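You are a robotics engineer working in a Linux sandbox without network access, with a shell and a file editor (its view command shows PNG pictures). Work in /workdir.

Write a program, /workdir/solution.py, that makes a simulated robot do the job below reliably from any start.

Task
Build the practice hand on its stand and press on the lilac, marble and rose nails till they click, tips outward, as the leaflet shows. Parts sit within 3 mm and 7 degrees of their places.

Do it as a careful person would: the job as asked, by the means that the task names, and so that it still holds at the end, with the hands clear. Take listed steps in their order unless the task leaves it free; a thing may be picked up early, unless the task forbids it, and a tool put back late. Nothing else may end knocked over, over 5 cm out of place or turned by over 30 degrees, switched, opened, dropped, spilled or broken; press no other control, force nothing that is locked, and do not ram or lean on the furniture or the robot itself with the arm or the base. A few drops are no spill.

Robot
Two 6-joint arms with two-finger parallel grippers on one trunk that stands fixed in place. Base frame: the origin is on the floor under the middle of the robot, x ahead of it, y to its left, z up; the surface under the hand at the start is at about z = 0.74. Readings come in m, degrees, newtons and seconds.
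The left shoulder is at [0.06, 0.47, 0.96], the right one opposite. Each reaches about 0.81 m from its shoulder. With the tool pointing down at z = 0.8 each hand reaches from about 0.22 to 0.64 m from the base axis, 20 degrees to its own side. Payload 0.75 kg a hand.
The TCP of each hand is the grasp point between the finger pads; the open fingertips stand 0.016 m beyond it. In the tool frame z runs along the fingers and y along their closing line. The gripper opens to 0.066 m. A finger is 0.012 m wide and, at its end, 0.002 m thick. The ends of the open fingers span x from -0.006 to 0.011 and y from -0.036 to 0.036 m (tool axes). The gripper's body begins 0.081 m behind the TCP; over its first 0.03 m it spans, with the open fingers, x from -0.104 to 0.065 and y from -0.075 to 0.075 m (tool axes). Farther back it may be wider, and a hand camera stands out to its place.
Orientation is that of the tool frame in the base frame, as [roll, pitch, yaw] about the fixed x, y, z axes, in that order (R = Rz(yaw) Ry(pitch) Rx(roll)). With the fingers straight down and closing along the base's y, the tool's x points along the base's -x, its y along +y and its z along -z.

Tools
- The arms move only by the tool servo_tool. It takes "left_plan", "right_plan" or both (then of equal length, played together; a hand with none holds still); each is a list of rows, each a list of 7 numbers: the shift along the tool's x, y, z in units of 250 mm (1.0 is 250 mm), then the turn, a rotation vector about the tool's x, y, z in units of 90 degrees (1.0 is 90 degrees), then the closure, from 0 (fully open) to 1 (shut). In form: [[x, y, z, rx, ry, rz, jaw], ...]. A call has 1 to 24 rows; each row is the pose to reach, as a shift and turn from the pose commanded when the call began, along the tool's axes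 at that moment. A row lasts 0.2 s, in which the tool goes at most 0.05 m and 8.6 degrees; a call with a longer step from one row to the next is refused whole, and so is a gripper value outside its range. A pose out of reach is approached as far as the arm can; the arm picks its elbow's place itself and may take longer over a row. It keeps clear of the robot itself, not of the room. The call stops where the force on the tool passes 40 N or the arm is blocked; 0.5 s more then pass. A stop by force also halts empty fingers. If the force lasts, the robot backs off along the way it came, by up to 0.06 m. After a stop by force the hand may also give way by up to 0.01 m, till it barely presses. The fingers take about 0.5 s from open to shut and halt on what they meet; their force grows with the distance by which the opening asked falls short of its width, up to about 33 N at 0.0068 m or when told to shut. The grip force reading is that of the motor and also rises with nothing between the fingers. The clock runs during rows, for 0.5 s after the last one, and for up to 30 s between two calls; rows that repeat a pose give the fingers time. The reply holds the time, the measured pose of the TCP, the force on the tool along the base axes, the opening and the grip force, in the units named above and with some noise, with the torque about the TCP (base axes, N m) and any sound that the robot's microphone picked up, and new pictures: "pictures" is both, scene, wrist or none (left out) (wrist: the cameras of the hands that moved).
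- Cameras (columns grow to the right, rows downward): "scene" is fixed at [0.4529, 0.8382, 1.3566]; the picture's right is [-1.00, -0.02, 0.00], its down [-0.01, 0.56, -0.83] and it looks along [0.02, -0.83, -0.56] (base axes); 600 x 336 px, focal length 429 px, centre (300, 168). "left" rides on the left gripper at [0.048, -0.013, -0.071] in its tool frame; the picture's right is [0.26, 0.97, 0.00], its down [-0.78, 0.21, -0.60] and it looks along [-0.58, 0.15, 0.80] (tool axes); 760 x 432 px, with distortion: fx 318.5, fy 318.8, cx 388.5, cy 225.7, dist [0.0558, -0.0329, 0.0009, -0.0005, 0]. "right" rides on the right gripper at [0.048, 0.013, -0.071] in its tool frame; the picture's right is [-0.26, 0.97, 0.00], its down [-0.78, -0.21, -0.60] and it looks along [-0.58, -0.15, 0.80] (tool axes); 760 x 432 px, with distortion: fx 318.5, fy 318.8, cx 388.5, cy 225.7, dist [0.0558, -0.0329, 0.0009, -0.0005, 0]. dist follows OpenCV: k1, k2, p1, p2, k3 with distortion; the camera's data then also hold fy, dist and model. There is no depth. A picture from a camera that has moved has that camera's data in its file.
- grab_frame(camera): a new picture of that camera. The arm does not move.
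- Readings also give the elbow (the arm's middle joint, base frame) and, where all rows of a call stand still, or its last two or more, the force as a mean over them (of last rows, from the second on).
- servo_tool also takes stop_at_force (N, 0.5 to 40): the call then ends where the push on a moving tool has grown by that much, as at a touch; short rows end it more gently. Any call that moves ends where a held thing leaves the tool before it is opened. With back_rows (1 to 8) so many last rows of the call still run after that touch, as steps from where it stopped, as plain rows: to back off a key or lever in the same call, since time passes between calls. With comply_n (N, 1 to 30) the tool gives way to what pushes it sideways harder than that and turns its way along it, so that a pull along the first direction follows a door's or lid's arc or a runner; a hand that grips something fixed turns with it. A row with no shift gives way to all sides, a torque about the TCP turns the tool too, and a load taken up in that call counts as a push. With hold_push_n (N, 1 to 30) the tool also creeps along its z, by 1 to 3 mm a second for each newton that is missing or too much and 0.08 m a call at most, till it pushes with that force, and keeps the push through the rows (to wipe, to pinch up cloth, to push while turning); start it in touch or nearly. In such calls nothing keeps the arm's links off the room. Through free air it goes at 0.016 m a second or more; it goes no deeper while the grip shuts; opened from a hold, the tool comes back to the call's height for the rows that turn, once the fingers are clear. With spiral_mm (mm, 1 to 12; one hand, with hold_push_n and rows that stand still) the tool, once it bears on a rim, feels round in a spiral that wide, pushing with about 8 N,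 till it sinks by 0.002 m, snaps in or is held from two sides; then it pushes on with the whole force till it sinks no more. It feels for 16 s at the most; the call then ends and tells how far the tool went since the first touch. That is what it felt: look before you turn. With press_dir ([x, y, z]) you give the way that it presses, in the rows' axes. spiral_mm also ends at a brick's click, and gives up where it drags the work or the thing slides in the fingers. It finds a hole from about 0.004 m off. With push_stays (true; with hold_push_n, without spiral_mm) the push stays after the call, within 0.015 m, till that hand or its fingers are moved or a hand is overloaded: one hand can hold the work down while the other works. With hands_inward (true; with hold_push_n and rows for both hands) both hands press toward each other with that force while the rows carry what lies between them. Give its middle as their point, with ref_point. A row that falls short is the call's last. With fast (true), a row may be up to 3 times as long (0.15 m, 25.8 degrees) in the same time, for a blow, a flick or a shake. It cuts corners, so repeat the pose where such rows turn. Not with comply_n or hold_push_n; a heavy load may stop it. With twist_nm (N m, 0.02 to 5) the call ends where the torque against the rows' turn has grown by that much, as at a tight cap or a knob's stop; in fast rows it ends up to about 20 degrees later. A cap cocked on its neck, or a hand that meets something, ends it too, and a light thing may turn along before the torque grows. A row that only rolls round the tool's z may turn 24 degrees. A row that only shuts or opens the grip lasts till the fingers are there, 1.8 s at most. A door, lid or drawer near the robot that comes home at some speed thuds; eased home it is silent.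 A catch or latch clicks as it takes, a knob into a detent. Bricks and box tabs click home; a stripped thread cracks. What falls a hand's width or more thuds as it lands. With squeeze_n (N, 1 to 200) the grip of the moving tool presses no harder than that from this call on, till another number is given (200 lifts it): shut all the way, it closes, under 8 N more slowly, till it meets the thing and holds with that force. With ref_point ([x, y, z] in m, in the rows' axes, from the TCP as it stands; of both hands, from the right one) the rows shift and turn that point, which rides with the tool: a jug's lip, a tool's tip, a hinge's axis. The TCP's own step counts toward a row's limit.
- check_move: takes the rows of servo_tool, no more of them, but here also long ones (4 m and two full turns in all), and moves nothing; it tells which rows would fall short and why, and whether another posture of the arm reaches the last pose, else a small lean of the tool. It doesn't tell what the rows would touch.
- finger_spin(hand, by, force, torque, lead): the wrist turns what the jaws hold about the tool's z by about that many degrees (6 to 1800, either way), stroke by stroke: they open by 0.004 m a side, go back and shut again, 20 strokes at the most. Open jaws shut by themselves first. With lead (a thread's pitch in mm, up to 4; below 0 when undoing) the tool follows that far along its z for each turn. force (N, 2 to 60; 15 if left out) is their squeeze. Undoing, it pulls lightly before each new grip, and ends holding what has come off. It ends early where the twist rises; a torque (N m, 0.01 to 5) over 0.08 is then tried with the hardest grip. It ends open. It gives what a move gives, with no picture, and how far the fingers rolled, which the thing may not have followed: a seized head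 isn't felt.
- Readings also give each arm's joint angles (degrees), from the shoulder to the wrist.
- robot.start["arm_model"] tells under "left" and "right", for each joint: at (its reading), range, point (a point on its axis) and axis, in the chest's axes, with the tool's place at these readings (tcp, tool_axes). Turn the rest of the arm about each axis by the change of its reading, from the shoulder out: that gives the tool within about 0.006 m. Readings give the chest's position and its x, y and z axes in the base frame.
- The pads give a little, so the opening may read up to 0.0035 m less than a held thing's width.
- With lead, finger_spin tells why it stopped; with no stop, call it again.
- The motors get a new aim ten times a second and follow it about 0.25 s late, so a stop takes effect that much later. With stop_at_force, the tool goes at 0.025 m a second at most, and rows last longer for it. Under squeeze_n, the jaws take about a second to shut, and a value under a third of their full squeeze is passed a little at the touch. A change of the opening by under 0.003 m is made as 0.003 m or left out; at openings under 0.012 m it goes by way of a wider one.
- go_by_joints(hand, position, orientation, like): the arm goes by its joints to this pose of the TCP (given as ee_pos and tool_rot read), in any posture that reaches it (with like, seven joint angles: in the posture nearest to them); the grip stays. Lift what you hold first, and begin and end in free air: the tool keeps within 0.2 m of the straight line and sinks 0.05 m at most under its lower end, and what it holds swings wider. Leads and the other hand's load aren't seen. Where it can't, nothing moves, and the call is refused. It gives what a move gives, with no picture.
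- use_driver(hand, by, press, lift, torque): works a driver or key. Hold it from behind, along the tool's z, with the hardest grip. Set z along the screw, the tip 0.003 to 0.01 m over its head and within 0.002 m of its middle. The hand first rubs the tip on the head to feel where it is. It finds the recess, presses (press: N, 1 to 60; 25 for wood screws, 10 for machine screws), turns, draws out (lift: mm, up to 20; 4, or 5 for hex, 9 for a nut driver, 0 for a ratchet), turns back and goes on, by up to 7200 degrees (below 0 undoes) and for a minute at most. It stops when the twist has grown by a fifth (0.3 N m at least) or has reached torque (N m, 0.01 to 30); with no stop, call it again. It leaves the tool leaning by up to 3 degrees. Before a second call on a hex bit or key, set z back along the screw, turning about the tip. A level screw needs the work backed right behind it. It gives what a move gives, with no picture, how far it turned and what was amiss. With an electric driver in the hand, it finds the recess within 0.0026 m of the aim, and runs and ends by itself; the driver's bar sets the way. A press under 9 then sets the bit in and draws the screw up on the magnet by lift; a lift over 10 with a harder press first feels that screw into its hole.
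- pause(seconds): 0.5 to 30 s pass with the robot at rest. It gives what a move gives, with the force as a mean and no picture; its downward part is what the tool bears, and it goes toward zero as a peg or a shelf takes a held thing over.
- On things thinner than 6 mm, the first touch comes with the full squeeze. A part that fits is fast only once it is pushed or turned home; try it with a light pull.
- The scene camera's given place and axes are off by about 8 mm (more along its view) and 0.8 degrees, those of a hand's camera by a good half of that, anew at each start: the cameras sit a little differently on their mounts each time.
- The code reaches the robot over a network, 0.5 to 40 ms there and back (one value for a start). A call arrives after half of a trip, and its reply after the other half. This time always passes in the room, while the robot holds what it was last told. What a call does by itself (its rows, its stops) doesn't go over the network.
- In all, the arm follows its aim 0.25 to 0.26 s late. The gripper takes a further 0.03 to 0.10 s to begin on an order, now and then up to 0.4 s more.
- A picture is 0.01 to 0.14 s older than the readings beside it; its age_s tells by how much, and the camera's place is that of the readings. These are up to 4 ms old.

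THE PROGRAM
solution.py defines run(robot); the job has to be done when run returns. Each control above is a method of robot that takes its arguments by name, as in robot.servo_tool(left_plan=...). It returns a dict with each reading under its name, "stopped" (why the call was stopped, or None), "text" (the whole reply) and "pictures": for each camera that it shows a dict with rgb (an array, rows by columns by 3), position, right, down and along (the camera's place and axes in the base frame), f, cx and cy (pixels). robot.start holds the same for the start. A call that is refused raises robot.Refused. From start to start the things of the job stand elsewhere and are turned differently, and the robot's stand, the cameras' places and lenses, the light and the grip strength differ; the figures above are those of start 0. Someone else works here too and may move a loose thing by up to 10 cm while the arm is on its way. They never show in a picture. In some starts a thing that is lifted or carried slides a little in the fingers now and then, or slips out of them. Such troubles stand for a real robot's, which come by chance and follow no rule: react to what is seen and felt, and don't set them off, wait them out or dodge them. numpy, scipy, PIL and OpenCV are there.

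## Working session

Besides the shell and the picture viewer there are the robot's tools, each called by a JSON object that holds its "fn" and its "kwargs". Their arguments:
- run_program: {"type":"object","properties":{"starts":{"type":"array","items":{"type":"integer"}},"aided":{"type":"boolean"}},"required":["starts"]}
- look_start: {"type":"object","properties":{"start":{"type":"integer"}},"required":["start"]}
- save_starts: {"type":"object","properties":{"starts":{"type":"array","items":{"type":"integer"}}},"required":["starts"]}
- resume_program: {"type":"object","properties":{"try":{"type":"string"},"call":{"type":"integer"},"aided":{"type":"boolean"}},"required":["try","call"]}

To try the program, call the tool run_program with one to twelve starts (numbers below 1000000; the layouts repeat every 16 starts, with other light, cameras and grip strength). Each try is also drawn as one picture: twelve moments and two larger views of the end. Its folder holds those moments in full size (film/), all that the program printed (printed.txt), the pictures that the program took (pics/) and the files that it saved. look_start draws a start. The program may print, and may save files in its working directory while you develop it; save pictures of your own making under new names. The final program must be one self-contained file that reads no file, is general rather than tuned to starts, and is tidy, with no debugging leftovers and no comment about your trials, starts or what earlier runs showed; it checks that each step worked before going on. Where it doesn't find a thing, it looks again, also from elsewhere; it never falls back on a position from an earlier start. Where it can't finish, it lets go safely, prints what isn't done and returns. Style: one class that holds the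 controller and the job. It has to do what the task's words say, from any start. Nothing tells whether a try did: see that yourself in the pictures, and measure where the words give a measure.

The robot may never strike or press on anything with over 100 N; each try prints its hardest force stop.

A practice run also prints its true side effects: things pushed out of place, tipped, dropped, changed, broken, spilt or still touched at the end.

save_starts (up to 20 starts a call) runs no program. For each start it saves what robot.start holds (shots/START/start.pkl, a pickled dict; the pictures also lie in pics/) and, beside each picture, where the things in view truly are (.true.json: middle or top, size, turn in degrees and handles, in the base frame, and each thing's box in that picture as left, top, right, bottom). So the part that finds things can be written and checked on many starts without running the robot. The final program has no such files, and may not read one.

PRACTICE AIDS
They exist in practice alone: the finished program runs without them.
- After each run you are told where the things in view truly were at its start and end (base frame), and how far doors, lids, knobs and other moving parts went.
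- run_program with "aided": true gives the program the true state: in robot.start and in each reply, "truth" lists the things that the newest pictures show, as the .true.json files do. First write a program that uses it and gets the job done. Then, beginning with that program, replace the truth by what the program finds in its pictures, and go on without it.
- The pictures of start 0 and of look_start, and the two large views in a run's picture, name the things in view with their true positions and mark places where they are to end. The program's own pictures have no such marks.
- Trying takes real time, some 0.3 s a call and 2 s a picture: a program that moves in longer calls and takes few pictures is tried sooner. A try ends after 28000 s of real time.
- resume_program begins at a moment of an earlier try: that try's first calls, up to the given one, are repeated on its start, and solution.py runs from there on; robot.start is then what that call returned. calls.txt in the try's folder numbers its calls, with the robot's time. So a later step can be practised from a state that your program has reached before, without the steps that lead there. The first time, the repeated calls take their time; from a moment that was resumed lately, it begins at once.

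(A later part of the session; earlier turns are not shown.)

View /workdir/v/a.png

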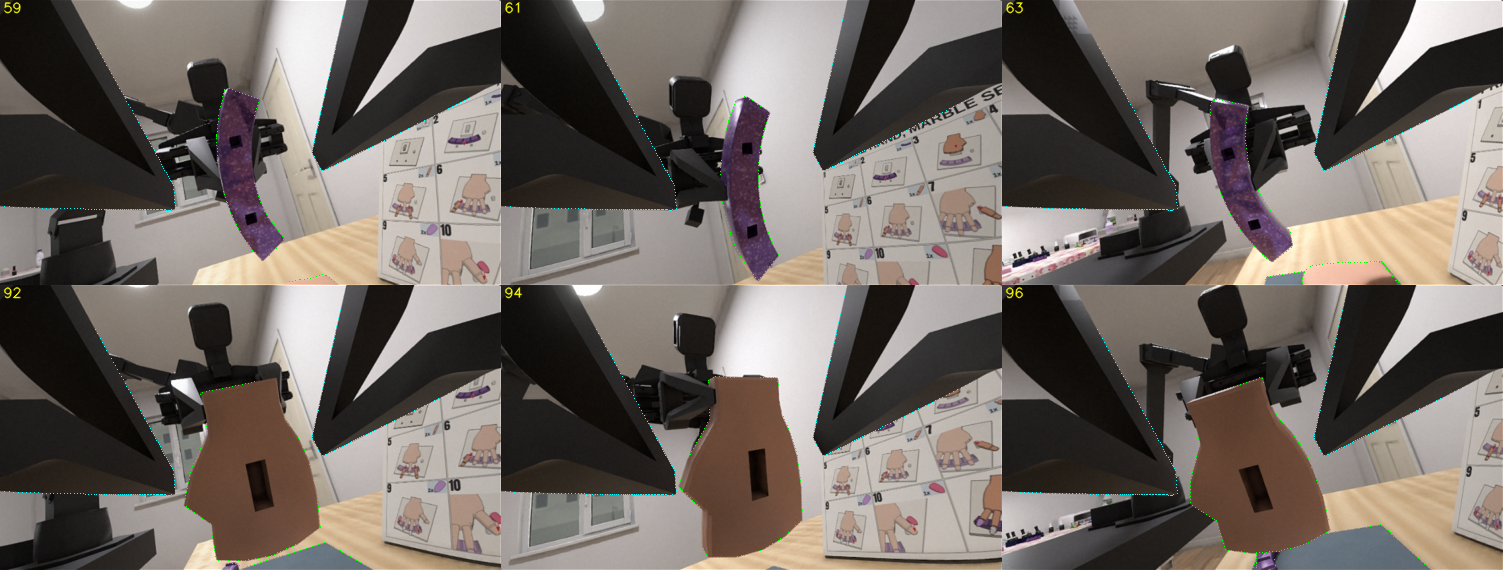

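```bash
cd /workdir; ls; wc -l src/*.py dv.py xp.py solution.py; cat src/a_base.py src/b1_shapes.py src/b3_kinds.py src/c_head.py
```

```text
__pycache__
an1.py
an10.py
an11.py
an12.py
an13.py
an14.py
an15.py
an16.py
an17.py
an18.py
an2.py
an3.py
an4.py
an5.py
an6.py
an7.py
an8.py
an9.py
build.sh
cal.py
core.py
dev.py
dv.py
fitdev.py
job.py
m_cams.pkl
m_jaw.pkl
pics
runs
sheet.py
shots
show.py
solution.py
src
start0
up.py
v
xp.py
   67 src/a_base.py
  134 src/b1_shapes.py
  194 src/b2_pictures.py
   36 src/b3_kinds.py
   27 src/c_head.py
  196 src/d_arm.py
  183 src/e_see.py
   73 dv.py
   41 xp.py
    7 solution.py
  958 total
"""Builds the practice hand on its stand and presses the five nails on."""
from itertools import combinations, product
from types import SimpleNamespace as Bag

import cv2
import numpy as np
from numpy.linalg import inv, norm, solve
from scipy.spatial import ConvexHull
from scipy.spatial.transform import Rotation
from scipy.special import expit

MM = 0.001
DEG = np.pi / 180
TABLE = 0.74


# ---------------------------------------------------------------- poses

def pose(place=(0, 0, 0), turn=None):
    T = np.eye(4)
    T[:3, 3] = place
    if turn is not None:
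        T[:3, :3] = turn
    return T


def shift(x=0.0, y=0.0, z=0.0):
    """A shift given in millimetres."""
    return pose(np.array([x, y, z]) * MM)


def rotation(vector):
    return cv2.Rodrigues(np.array(vector, float))[0]


def spin(axis, degrees):
    return pose(turn=rotation(np.eye(3)['xyz'.index(axis)] * degrees * DEG))


def from_twist(v):
    return pose(v[:3], rotation(v[3:]))


def to_twist(T):
    return np.r_[T[:3, 3], Rotation.from_matrix(T[:3, :3]).as_rotvec()]


def adjoint(T):
    """Carries a twist from the frame T into the frame that T is given in."""
    R = T[:3, :3]
    return np.block([[R, np.cross(T[:3, 3], R.T).T], [np.zeros((3, 3)), R]])


def apply(T, points):
    return np.asarray(points) @ T[:3, :3].T + T[:3, 3]


def heading(T):
    return np.degrees(np.arctan2(T[1, 0], T[0, 0]))


def spread(mm, degrees):
    """Standard deviations of a twist from millimetres and degrees."""
    return np.r_[np.broadcast_to(mm, 3) * MM, np.broadcast_to(degrees, 3) * DEG]


DOWN = spin('y', 180)
# ---------------------------------------------------------------- shapes (mm)

SKIN, WHITE, BOARD, PURPLE, ROSE, PALE, GREY, DARK, HIDDEN = range(9)


def shape(*solids):
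    """A body made of convex solids, each given as (corner points, tone)."""
    planes, first, edges, normals, owner, corners = [], [], [], [], [], []
    for k, (points, _) in enumerate(solids):
        points = np.asarray(points, float)
        hull = ConvexHull(points)
        faces, face = np.unique(hull.equations.round(5), axis=0, return_inverse=True)
        face = face.ravel()
        for a, (triangle, others) in enumerate(zip(hull.simplices, hull.neighbors)):
            for j, b in enumerate(others):
                if a < b and face[a] != face[b]:
                    edges.append(points[np.delete(triangle, j)] * MM)
                    normals.append(faces[[face[a], face[b]], :3])
                    owner.append(k)
        first.append(sum(map(len, planes)))
        planes.append(faces * [1, 1, 1, MM])
        corners.append(points[hull.vertices] * MM)
    points = np.vstack(corners)
    centre = (points.min(0) + points.max(0)) / 2
    return Bag(planes=np.vstack(planes), first=np.array(first), edges=np.array(edges), normals=np.array(normals),
               owner=np.array(owner), corners=corners, middles=np.array([c.mean(0) for c in corners]),
               tones=np.array([tone for _, tone in solids]), points=points, centre=centre,
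               radius=norm(points - centre, axis=1).max())


def box(x, y, z):
    return np.array(list(product(x, y, z)), float)


def prism(outline, *heights):
    return np.array([(x, y, z) for x, y in outline for z in heights], float)


def peg(x, y, half_x, half_y, low, high, chamfer):
    return np.vstack([box((-half_x, half_x), (-half_y, half_y), (low, high - chamfer)),
                      box((chamfer - half_x, half_x - chamfer), (chamfer - half_y, half_y - chamfer), (high,))]) + (x, y, 0)


def slab(half_x, half_y, height, tone):
    """A plate of which only the top's far edges serve as outline, as its sides may be lit or dark."""
    return [(box((-half_x, half_x), (-half_y, half_y), (height - 0.1, height)), tone),
            (box((-half_x, half_x), (-half_y, half_y), (0, height - 0.1)), HIDDEN)]


def stand_shape():
    post = [(58 + 6.5 * np.cos(a), -7 + 6.5 * np.sin(a)) for a in np.arange(8) * np.pi / 4]
    return shape(*slab(90, 100, 9.3, WHITE), (box((-35, 15), (-13, 65), (9.3, 24)), WHITE), (prism(post, 9.3, 27), WHITE),
                 (peg(-10, 22, 8, 19, 24, 38, 2.3), GREY), *[(peg(x, -70, 4, 4, 9.3, 17.5, 1.5), GREY) for x in (-40, 20)])


def cradle_shape():
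    def arc(radii, angles):
        return [(r * np.sin(a * DEG), 120 - r * np.cos(a * DEG)) for r in radii for a in angles]

    joints = np.linspace(-29.45, 29.45, 9)
    return shape(*[(prism(arc((114.2, 137.7), joints[k:k + 2]), 0.9, 17.2), PURPLE) for k in range(8)],
                 *[(prism(arc((116, 136), (a - 0.7, a + 0.7)), 16, 20), PURPLE) for a in (-27.8, -14, 0, 14, 27.8)])


def palm_shape():
    rim = np.array([(-26.45, 65.85), (27.65, 65.33), (27.16, 48.7), (29.16, 35.3), (47.25, 9.5), (55, -8.7),
                    (40.06, -27.9), (41.95, -55.8), (22.3, -63.3), (0, -66.07), (-21.3, -63.3), (-41.6, -55.5),
                    (-43.36, -27.7), (-41.4, -0.6), (-35.7, 20.15), (-28.4, 35.4), (-26.2, 49.2)])
    pieces = [0, 1, 2, 16], [16, 2, 3, 15], [3, *range(6, 16)], [3, 4, 5, 6, 13]
    return shape(*[(np.vstack([prism(rim[k] * 0.88, 0), prism(rim[k], 4.2, 19.45), prism(rim[k] * 0.86, 24.1)]), SKIN)
                   for k in pieces])


def finger_shape(length, half_width, half_height, taper):
    """A finger along -y from the shoulder of its peg, nail bed up."""
    angles = (np.arange(16) + 0.5) * np.pi / 8
    radius = (np.abs(np.cos(angles)) ** 3 + np.abs(np.sin(angles)) ** 3) ** (-1 / 3)

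    def ring(y, width, height, z=0.0):
        return np.c_[width * radius * np.cos(angles), np.full(16, y), z + height * radius * np.sin(angles)]

    tip = half_width * taper - 0.4
    body = [ring(0, half_width, half_height), ring(-0.4 * length, half_width, half_height),
            ring(20 - length, half_width * taper, half_height * taper)]
    end = [ring(21 - length, tip, 5.15, -1.65), ring(9 - length, tip, 4.9, -1.4),
           ring(3.5 - length, tip * 0.77, 4, -0.5), ring(-length, tip * 0.2, 0.8, 2.7)]
    return shape((np.vstack(body), SKIN), (np.vstack(end), SKIN), (peg(0, 0, 4.5, 4.5, 0, 16.5, 2.4)[:, [0, 2, 1]], PALE))


def nail_shape(tone):
    half = (4.57, 13.5), (7.06, 10.5), (7.0, 0), (5.92, -6), (3.93, -10.3), (1, -13.5)
    rim = np.array([(side * x, y) for side in (1, -1) for x, y in half])
    back = rim[rim[:, 1] > -9]
    return shape((np.vstack([prism(rim, 0), prism(back, 3), prism(back * (0.4, 0.9) + (0, 0.5), 5.6)]), tone))


def jaw_shape(side, tone, margin):
    """A jaw with its inner face at y = 0."""
    blade = np.array([(8, 0, 16), (-1.9, 0, 16), (8, 1.75, 16), (-1.9, 1.75, 16),
                      (19, 5.6, -42), (19.7, 26.8, -42), (-22.6, 5.6, -42), (-22.6, 13, -42)])
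    blade += margin * np.array([(1, -1, 1), (-1, -1, 1), (1, 1, 1), (-1, 1, 1), (1, -1, 0), (1, 1, 0), (-1, -1, 0), (-1, 1, 0)])
    root = [(15.5 + 13 * np.cos(a * DEG), y, 13 * np.sin(a * DEG) - 51.3) for a in range(-40, 101, 20) for y in (4.5, 33)]
    root += [(-22, 4.5, -40), (-33, 5, -68), (-33, 33, -68)]
    return shape((blade * (1, side, 1), tone), (np.array(root) * (1, side, 1), HIDDEN))


JAWS = {side: jaw_shape(side, DARK, 0) for side in (1, -1)}
JAW_COVERS = {side: jaw_shape(side, HIDDEN, 0.6) for side in (1, -1)}


def cast(body, origin, rays):
    """Depth (in ray lengths) and tone of the first solid that each ray meets."""
    depth, tone = np.full(len(rays), np.inf), np.full(len(rays), -1)
    near = np.flatnonzero(norm(np.cross(rays, body.centre - origin), axis=1) < body.radius * norm(rays, axis=1))
    if len(near):
        slope = rays[near].astype(np.float32) @ body.planes[:, :3].T.astype(np.float32)
        slope[slope == 0] = 1e-12
        t = (-(body.planes[:, :3] @ origin + body.planes[:, 3])).astype(np.float32) / slope
        enter = np.maximum.reduceat(np.where(slope < 0, t, -np.inf), body.first, axis=1)
        leave = np.minimum.reduceat(np.where(slope > 0, t, np.inf), body.first, axis=1)
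        enter[(enter > leave) | (leave < 0)] = np.inf
        depth[near], tone[near] = enter.min(1), body.tones[enter.argmin(1)]
    return depth, tone


def first_met(scene, rays):
    """Depth and tone of what rays from the camera meet in a scene of (body, pose in the camera frame)."""
    depth, tone = np.full(len(rays), np.inf), np.full(len(rays), -1)
    for body, T in scene:
        back = inv(T)
        t, met = cast(body, back[:3, 3], rays @ back[:3, :3].T)
        tone = np.where(t < depth, met, tone)
        depth = np.minimum(t, depth)
    return depth, tone
# ---------------------------------------------------------------- the things

def kind_of(name, body, tones, grid, yaw_step, likeness, lies, doubt, variants=(), **more):
    """lies: height of the origin over the table (mm), first the likeliest; variants: poses that look much alike."""
    about = pose(body.centre)
    return Bag(name=name, body=body, tones=tones, grid=grid, yaw_step=yaw_step, likeness=likeness, lies=lies, doubt=doubt,
               variants=[about @ turn @ inv(about) for turn in variants], **more)


def finger_kind(name, length, half_width, half_height, taper):
    return kind_of(name, finger_shape(length, half_width, half_height, taper), ((SKIN, 0.75), (PALE, 0.25)), 2, 6, 0.45,
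                   half_height + np.array([3, 0, 6, 10]), spread((8, 8, 4), (6, 6, 6)),
                   [spin('y', roll) for roll in (90, -90, 180)], group='finger', length=length, width=2 * half_width)


def nail_kind(name, tone):
    return kind_of(name, nail_shape(tone), ((tone, 1),), 1.5, 15, 0.55, np.array([18, 0, 6, 10]), spread((6, 6, 9), (4, 4, 12)),
                   [spin('z', 180)], group='nail', width=14.2)


FLAT = spread((12, 12, 0.2), (0.1, 0.1, 5))
STAND = kind_of('stand', stand_shape(), ((WHITE, 1),), 4, 5, 0.4, [0], FLAT, [spin('z', a) for a in (90, 180, 270)], group='stand')
FINGER_BOARD = kind_of('finger board', shape(*slab(105, 100, 6, BOARD)), ((BOARD, 1),), 4, 5, 0.4, [0], FLAT,
                       [spin('z', 90)], group='board')
PALM_BOARD = kind_of('palm board', shape(*slab(80, 110, 6, BOARD)), ((BOARD, 1),), 4, 5, 0.4, [0], FLAT,
                     [spin('z', 90)], group='board')
CRADLE = kind_of('cradle bar', cradle_shape(), ((PURPLE, 1),), 3, 5, 0.5, np.array([4, 0, 6, 10]), spread((8, 8, 4), (7, 5, 6)),
                 [spin('z', 180)], group='cradle', width=23.5)
PALM = kind_of('palm', palm_shape(), ((SKIN, 1),), 3, 10, 0.5, np.array([5, 0, 6, 10]), spread((8, 8, 3), (3, 3, 9)),
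               [spin('z', a) for a in range(30, 360, 30)], group='palm', width=53.5)
LONG = finger_kind('long finger', 84.5, 8.27, 8.1, 0.91)
MEDIUM = finger_kind('medium finger', 74.5, 8.27, 8.1, 0.91)
SHORT = finger_kind('short finger', 58.5, 7.4, 8.0, 0.91)
THUMB = finger_kind('thumb', 56.5, 9.84, 9.15, 0.80)
MARBLE, LILAC, ROSY = nail_kind('marble nail', PALE), nail_kind('lilac nail', PURPLE), nail_kind('rose nail', ROSE)
KINDS = STAND, FINGER_BOARD, PALM_BOARD, CRADLE, PALM, LONG, MEDIUM, MEDIUM, SHORT, THUMB, MARBLE, MARBLE, LILAC, LILAC, ROSY
# ---------------------------------------------------------------- the robot

JOINTS = [0, 1, 3, 4, 5, 6]
REACH = 0.590
JITTER = np.array([0.06, 0.14, 0.2, 0.17, 0.2, 0.15]) * DEG
WOBBLE = spread(0.5, 0.2)
ARM_SPREAD = np.r_[np.array([2, 1.5, 1.5, 3, 3, 3]) * DEG, spread(2, 0.5), 0.03, 0.03, 0.03, WOBBLE, spread(5, 0.5)]
MODEL_SPREAD = spread(0.15, 0.15)


class Setback(Exception):
    """A step did not work out and has to be begun again."""


class HandBuilder:
    def __init__(self, robot):
        self.robot = robot
        self.left, self.right = self.arms = self.make_arm('left', 1), self.make_arm('right', -1)
        self.things = [Bag(kind=kind, T=None, parent=None, misses=0) for kind in KINDS]
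        self.stand = self.things[0]
        end = 0
        for item, size in [(arm, len(ARM_SPREAD)) for arm in self.arms] + [(thing, 6) for thing in self.things]:
            item.slots = np.arange(end, end + size)
            end += size
        self.doubt = np.diag(np.r_[ARM_SPREAD, ARM_SPREAD, np.zeros(6 * len(KINDS))] ** 2)
        self.take_readings(robot.start)
```

```bash
cd /workdir; cat src/d_arm.py src/e_see.py
```

```text
    # ------------------------------------------------------------ arm model

    def make_arm(self, name, side):
        start = self.robot.start
        model = start['arm_model'][name]
        chest = np.array(start['chest position'])
        axes = np.array(model['axis'])[JOINTS]
        tool = Rotation.from_matrix(np.array(model['tool_axes']).T).as_matrix()
        camera = Rotation.from_matrix(np.array([[0.2564 * side, 0.9666, 0], [-0.7757, 0.2058 * side, -0.5967],
                                                [-0.5765, 0.1529 * side, 0.8026]]).T).as_matrix()
        return Bag(name=name, side=side, at=np.array(model['at'])[JOINTS] * DEG,
                   limits=np.array(model['range'])[JOINTS] * DEG, points=np.array(model['point'])[JOINTS] + chest,
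                   axes=axes / norm(axes, axis=1)[:, None], tool=pose(model['tcp'] + chest, tool),
                   mount=pose((0.0483, -0.0126 * side, -0.0708), camera), errors=np.zeros(len(ARM_SPREAD)),
                   q=None, aim=None, jaw=0.0, load=None, tint=None)

    def chain(self, arm, q):
        """The tool's pose as it is read at these joint angles, and its Jacobian in the base frame."""
        T, axes, points = np.eye(4), [], []
        for axis, point, angle in zip(arm.axes, arm.points, q - arm.at):
            axes.append(T[:3, :3] @ axis)
            points.append(apply(T, point))
            R = rotation(axis * angle)
            T = T @ pose(point - R @ point, R)
        T = T @ arm.tool
        axes = np.array(axes)
        return T, np.vstack([np.cross(axes, T[:3, 3] - np.array(points)).T, axes.T])

    def leverage(self, T, J):
        """How far each joint lifts the weight of the hand."""
        return J[2] + np.cross(J[3:].T, -0.12 * T[:3, 2])[:, 2]

    def error_basis(self, T, J):
        """How joint offsets, a tool offset, sag and local play move the true tool, as twists in its own frame."""
        own = np.kron(np.eye(2), T[:3, :3].T) @ J
        return np.c_[own, np.eye(6), (own * self.leverage(T, J))[:, [1, 2, 4]], np.eye(6), np.zeros((6, 6))]

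    def true_chain(self, arm, q):
        T, J = self.chain(arm, q)
        return T @ from_twist(self.error_basis(T, J) @ arm.errors), J

    def tool(self, arm):
        return self.true_chain(arm, arm.q)[0]

    def miss(self, T, goal):
        return np.r_[goal[:3, 3] - T[:3, 3], Rotation.from_matrix(goal[:3, :3] @ T[:3, :3].T).as_rotvec()]

    def joints_for(self, arm, goal, seed=None):
        """Joint angles that bring the true tool to the goal, or None."""
        wrist = goal[:3, 3] - 0.2 * goal[:3, 2] - arm.points[1]
        if norm(wrist) > REACH + 0.012:
            return None
        q = seed
        if q is None:
            bearing = np.arctan2(wrist[1], wrist[0])
            bend = np.arccos(min(norm(wrist) / 0.606, 0.99))
            q = np.array([-arm.side * bearing, np.pi / 2 - bend, 2 * bend, 0, np.pi / 2 - bend, 0])
            q[5] = to_twist(inv(self.chain(arm, q)[0]) @ goal)[5] * np.sign(arm.axes[5] @ arm.tool[:3, 2])
        for _ in range(25):
            T, J = self.true_chain(arm, q)
            error = self.miss(T, goal)
            if norm(error) < 2e-5:
                break
            step = solve(J.T @ J + 1e-5 * np.eye(6), J.T @ error)
            q = q + step * min(1, 0.4 / np.abs(step).max())
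        else:
            return None
        if seed is None:
            q[5] = (q[5] + np.pi) % (2 * np.pi) - np.pi
        inside = np.all((q > arm.limits[:, 0] + 4 * DEG) & (q < arm.limits[:, 1] - 4 * DEG))
        return q if inside and q[2] > 14 * DEG and q[4] > 10 * DEG else None

    def dead_band(self, arm, q):
        """Middle and half width of the range of (command - angle) within which friction holds each joint."""
        lever = -self.leverage(*self.chain(arm, q))
        middle = np.array([0, -0.03 - 2.95 * lever[1], -1.1 * lever[2], 0, 0, 0])
        half = np.array([0.13, 0.45 + 1.42 * lever[1], 0.45, 0.2, 0.25, 0.15])
        return middle * DEG, half * DEG

    # ------------------------------------------------------------ arm motion

    def take_readings(self, reply):
        self.reply = reply
        for arm in self.arms:
            read = pose(reply[arm.name + '_ee_pos'],
                        Rotation.from_euler('xyz', reply[arm.name + '_tool_rot'], degrees=True).as_matrix())
            q = np.array(reply[arm.name + '_joint angles'])[JOINTS] * DEG
            T, J = self.chain(arm, q)
            weight = spread(0.1, 0.04) ** -2
            q += solve(J.T * weight @ J + np.eye(6) / (0.05 * DEG) ** 2, J.T * weight @ self.miss(T, read))
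            if arm.q is not None:
                self.forget_play(arm, np.exp(-norm(q - arm.q) / (40 * DEG)))
            arm.q = q
            arm.width = reply[arm.name + '_gripper_width']
            if arm.aim is None:
                arm.aim = arm.q + self.dead_band(arm, arm.q)[0]

    def send(self, arm, aims, **options):
        """Commands joint angles, one row each."""
        back = inv(self.chain(arm, arm.aim)[0])
        scale = np.repeat([0.25, np.pi / 2], 3)
        rows = [[*map(float, to_twist(back @ self.chain(arm, q)[0]) / scale), float(arm.jaw)] for q in aims]
        reply = self.robot.servo_tool(**{arm.name + '_plan': rows}, **options)
        arm.aim = None if reply['stopped'] else aims[-1]
        self.take_readings(reply)
        return reply

    def drive(self, arm, path, **options):
        """Runs through joint angles, adding to each command what friction takes from it."""
        before, way = arm.q, np.zeros(6)
        offset = arm.aim - arm.q - self.dead_band(arm, arm.q)[0]
        moved = np.abs(np.array(path) - arm.q).max(0) > 0.01 * DEG
        aims = []
        for q in path:
            way = np.where(np.abs(q - before) > 0.01 * DEG, np.sign(q - before), way)
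            middle, half = self.dead_band(arm, q)
            if not aims:
                aims.append(arm.q + self.dead_band(arm, arm.q)[0] + offset + 0.8 * way * half)
            aims.append(q + middle + offset + way * half)
            before = q
        aims += [aims[-1]] * 2 + [before + middle + offset]
        aims = self.short_steps(arm, aims)
        while len(aims) > 24:
            part, aims = aims[:20], aims[20:]
            if self.send(arm, part)['stopped']:
                return self.reply
        reply = self.send(arm, aims, **options)
        if not reply['stopped']:
            arm.aim = np.where(moved, arm.q + self.dead_band(arm, arm.q)[0], arm.aim)
        return reply

    def short_steps(self, arm, aims):
        """Splits rows that would go farther than a row may."""
        rows, last = [], arm.aim
        for q in aims:
            step = self.miss(self.chain(arm, last)[0], self.chain(arm, q)[0])
            n = int(max(norm(step[:3]) / 0.046, norm(step[3:]) / (8 * DEG))) + 1
            rows += [last + (q - last) * k / n for k in range(1, n + 1)]
            last = q
        return rows

    def straight(self, arm, q0, q1, step):
        """Joint angles along a straight line of the tool, in steps of so many millimetres."""
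        T0, T1 = self.true_chain(arm, q0)[0], self.true_chain(arm, q1)[0]
        n = int(max(norm(T1[:3, 3] - T0[:3, 3]) / (step * MM), np.abs(q1 - q0).max() / (7 * DEG))) + 1
        path = []
        for share in np.arange(1, n) / n:
            q = q0 + (q1 - q0) * share
            T = self.true_chain(arm, q)[0]
            T[:3, 3] = T0[:3, 3] + (T1[:3, 3] - T0[:3, 3]) * share
            exact = self.joints_for(arm, T, q)
            path.append(q if exact is None else exact)
        return path + [q1]

    def move(self, arm, *goals, step=25, **options):
        """Moves the true tool straight from goal to goal."""
        path = [arm.q]
        for goal in goals:
            q = self.joints_for(arm, goal)
            if q is None:
                raise Setback('out of reach')
            path += self.straight(arm, path[-1], q, step)
        return self.drive(arm, path[1:], **options)

    def settle(self, arm, goal, point=(0, 0, 0), within=(0.5, 0.5, 1.0), frame=np.eye(3), tries=12):
        """Brings a point that rides with the tool to its place, to so many millimetres along the frame's axes."""
        weight = 1 / spread(within, 1.0)
        turn = np.kron(np.eye(2), frame.T)
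        for attempt in range(tries + 1):
            T, J = self.true_chain(arm, arm.q)
            error = self.miss(T, goal)
            error[:3] = apply(goal, point) - apply(T, point)
            error = weight * (turn @ error)
            if np.abs(error).max() < 1 or attempt == tries:
                return np.abs(error).max() < 1.6
            J[:3] += np.cross(J[3:].T, T[:3, :3] @ point).T
            J = weight[:, None] * (turn @ J)
            options = []
            for count in range(1, 7):
                for chosen in map(list, combinations(range(6), count)):
                    step = np.zeros(6)
                    step[chosen] = np.linalg.lstsq(J[:, chosen], error, rcond=None)[0]
                    options.append((norm(error - J @ step) ** 2 + norm(J[:, chosen] * JITTER[chosen]) ** 2, step))
            self.drive(arm, [arm.q + min(options, key=lambda option: option[0])[1]])

    def set_jaws(self, arm, width, **options):
        """Opens the jaws to so many millimetres; 0 grips."""
        arm.jaw = float(np.clip(1 - width / 66, 0, 1))
        return self.send(arm, [arm.aim], **options)

    def viewpoint(self, arm, target, distance, yaw, pitch):
        """A tool pose from which the camera shows the target clear of the jaws."""
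        T = spin('z', yaw) @ spin('y', -pitch) @ DOWN
        sight = np.array([-0.42, 0.1 * arm.side, 0.9])
        T[:3, 3] = target - T[:3, :3] @ (sight / norm(sight) * distance + arm.mount[:3, 3])
        return T
    # ------------------------------------------------------------ knowing where things are
    # One Kalman filter holds the errors of both arms and cameras and the pose of each thing in its parent's frame.

    def forget_play(self, arm, kept):
        """The local part of an arm's error changes as the arm moves."""
        slots = arm.slots[15:21]
        arm.errors[15:21] *= kept
        self.doubt[slots] *= kept
        self.doubt[:, slots] *= kept
        self.doubt[slots, slots] += (1 - kept ** 2) * WOBBLE ** 2

    def trace(self, item):
        """Pose of an arm's tool or of a thing, and how the filter's state twists it."""
        A = np.zeros((6, len(self.doubt)))
        if item is None:
            return np.eye(4), A
        if item is self.left or item is self.right:
            A[:, item.slots] = self.error_basis(*self.chain(item, item.q))
            return self.tool(item), A
        T, A = self.trace(item.parent)
        A = adjoint(inv(item.T)) @ A
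        A[:, item.slots] += np.eye(6)
        return T @ item.T, A

    def where(self, thing):
        return self.trace(thing)[0]

    def trace_camera(self, arm):
        T, A = self.trace(arm)
        mount = arm.mount @ from_twist(arm.errors[21:])
        A = adjoint(inv(mount)) @ A
        A[:, arm.slots[21:]] += np.eye(6)
        return T @ mount, A

    def correct(self, A, H, pull, noise):
        """Takes in evidence (information H, pull) about the twists A @ state, which also have their own noise."""
        gain = self.doubt @ A.T @ inv(np.eye(len(H)) + H @ (A @ self.doubt @ A.T + noise))
        step = gain @ pull
        self.doubt -= gain @ H @ A @ self.doubt
        self.doubt = (self.doubt + self.doubt.T) / 2
        for arm in self.arms:
            arm.errors += step[arm.slots]
        for thing in self.known():
            thing.T = thing.T @ from_twist(step[thing.slots])

    def known(self):
        return [thing for thing in self.things if thing.T is not None]

    def loosen(self, thing, deviations):
        """Allows for the thing having been moved."""
        about = adjoint(pose(thing.kind.body.centre))
        self.doubt[np.ix_(thing.slots, thing.slots)] += about * deviations ** 2 @ about.T

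    def declare(self, thing, T, deviations, parent=None):
        """Starts afresh on where a thing is."""
        thing.T, thing.parent, thing.misses = T, parent, 0
        self.doubt[thing.slots] = self.doubt[:, thing.slots] = 0
        self.loosen(thing, deviations)

    def hand_over(self, thing, parent):
        """From now on the thing moves with this parent."""
        (T, A), (base, B) = self.trace(thing), self.trace(parent)
        thing.T, thing.parent = inv(base) @ T, parent
        change = np.eye(len(self.doubt))
        change[thing.slots] = A - adjoint(inv(thing.T)) @ B
        self.doubt = change @ self.doubt @ change.T

    def rest(self, thing):
        """If a thing seems to lie flat on the table, a board, the stand or a post, takes that as exact."""
        T, A = self.trace(thing)
        A = (np.kron(np.eye(2), T[:3, :3]) @ A)[2:5]
        noise = np.diag([0.25 * MM, 0.5 * DEG, 0.5 * DEG]) ** 2
        doubt = A @ self.doubt @ A.T + noise
        tilt = np.cross(T[:3, 2], (0, 0, 1))[:2]
        gaps = [np.r_[TABLE + height * MM - T[2, 3], tilt] for height in thing.kind.lies]
        odds = np.array([gap @ solve(doubt, gap) for gap in gaps])
        if T[2, 2] > 0.9 and odds.min() < 9 and np.sum(odds < odds.min() + 6) == 1:
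            self.correct(A, inv(noise), solve(noise, gaps[odds.argmin()]), 0)

    # ------------------------------------------------------------ seeing

    def snap(self, arm):
        reply = self.send(arm, [arm.aim], pictures='wrist')
        picture = reply['pictures'].get(arm.name) or self.robot.grab_frame(camera=arm.name)['pictures'][arm.name]
        arm.tint = arm.tint or camera_tint(picture['rgb'])
        view = develop(picture, arm.tint)
        view.arm = arm
        return view

    def jaws_in(self, camera, shapes, arms):
        return [(shapes[side], inv(camera) @ self.tool(arm) @ shift(y=side * arm.width / 2 / MM))
                for arm in arms for side in (1, -1)]

    def scene(self, camera, things):
        """The jaws and these things in a camera's frame."""
        return self.jaws_in(camera, JAW_COVERS, self.arms) + [(thing.kind.body, inv(camera) @ self.where(thing)) for thing in things]

    def calibrate_camera(self, view):
        """Finds how the camera sits on its hand from the outline of the jaws."""
        arm = view.arm
        camera, camera_A = self.trace_camera(arm)
        tool, tool_A = self.trace(arm)
        jaws = self.jaws_in(camera, JAWS, [arm])
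        A = np.vstack([adjoint(inv(T)) @ (adjoint(inv(camera) @ tool) @ tool_A - camera_A) for _, T in jaws])
        noise = np.diag(np.tile(spread(0.05, 0.05), 2) ** 2)
        fit = align(view, jaws, [], A @ self.doubt @ A.T + noise)
        self.correct(A, fit.H, fit.pull, noise)

    def match(self, view, things, ignored=()):
        """Fits things to a picture, from where they are believed to be."""
        camera, camera_A = self.trace_camera(view.arm)
        traced = [self.trace(thing) for thing in things]
        bodies = [(thing.kind.body, inv(camera) @ T) for thing, (T, _) in zip(things, traced)]
        A = np.vstack([own - adjoint(inv(T)) @ camera_A for (_, own), (_, T) in zip(traced, bodies)])
        noise = np.diag(np.tile(MODEL_SPREAD, len(things)) ** 2)
        others = [thing for thing in self.known() if not any(thing is one for one in (*things, *ignored))]
        fit = align(view, bodies, self.scene(camera, others), A @ self.doubt @ A.T + noise)
        fit.evidence = A, fit.H, fit.pull, noise
        return fit

    def observe(self, view):
        """Refines all that is known by a picture; notes for each thing whether it was there (None: not in view)."""
        camera = self.trace_camera(view.arm)[0]
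        scene = self.scene(camera, self.known())
        things = []
        for thing, (body, T) in zip(self.known(), scene[4:]):
            thing.seen = None
            if len(outline(view, body, T, scene).J) >= 15:
                things.append(thing)
        while things:
            fit = self.match(view, things)
            for thing, hit, rim in zip(things, fit.hits, fit.rims):
                thing.hit, thing.shown, thing.seen = hit, rim.shown, hit > 0.4
            if all(thing.seen for thing in things):
                self.correct(*fit.evidence)
                break
            things = [thing for thing in things if thing.seen]
        for thing in self.known():
            if thing.seen is False and thing.shown > 0.6 and thing.parent is None and thing is not self.stand:
                thing.last, thing.T = self.where(thing), None

    def look(self, arm):
        view = self.snap(arm)
        self.observe(view)
        self.discover(view, ('stand', 'board', 'palm', 'cradle', 'finger', 'nail'))
        return view

    def try_pose(self, view, thing, T):
        """How well a picture bears out a thing at about this pose."""
        self.declare(thing, T, thing.kind.doubt)
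        fit = self.match(view, [thing])
        rim = fit.rims[0]
        score = fit.hits[0] if len(rim.J) > 15 else 0
        if thing.kind is STAND and score:
            marks = rim.tone == GREY
            found = nearest_edge(*find_edges(view, rim, 4), np.zeros(len(marks)), 2.0)[1][marks]
            score = min(score, 0.2 + found.sum() / max(len(found), 20))
        thing.T = None
        middle = apply(inv(self.trace_camera(view.arm)[0]) @ T @ from_twist(fit.twists[0]), thing.kind.body.centre)
        return Bag(score=score, shown=rim.shown, T=T, kind=thing.kind, middle=middle)

    def discover(self, view, groups):
        """Looks in a picture for things that have not been found."""
        for group in groups:
            camera = self.trace_camera(view.arm)[0]
            lost = [thing for thing in self.things if thing.T is None and thing.kind.group == group]
            scene = self.scene(camera, [thing for thing in self.known() if thing.kind.group not in ('stand', 'board')])
            trials = []
            for thing in {thing.kind.name: thing for thing in lost}.values():
                for T in candidates(view, camera, scene, thing.kind, 5 if group in ('finger', 'nail') else 2):
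                    variants = [np.eye(4)] + (thing.kind.variants if group != 'finger' else [])
                    trials.append(max((self.try_pose(view, thing, T @ variant) for variant in variants), key=lambda trial: trial.score))
            taken = []
            for trial in sorted(trials, key=lambda trial: -trial.score):
                apart = [norm(np.cross(trial.middle, other)) / norm(other) for other in taken]
                if trial.score < 0.5 or min(apart, default=1) < (0.1 if group == 'board' else 0.014):
                    continue
                taken.append(trial.middle)
                thing = next((thing for thing in lost if thing.kind is trial.kind and thing.T is None), None)
                if thing and trial.shown > (0.9 if group in ('finger', 'nail') else 0.4):
                    self.declare(thing, trial.T, thing.kind.doubt)
                    self.correct(*self.match(view, [thing]).evidence)
                    thing.seen, thing.hit, thing.shown = True, trial.score, trial.shown
```

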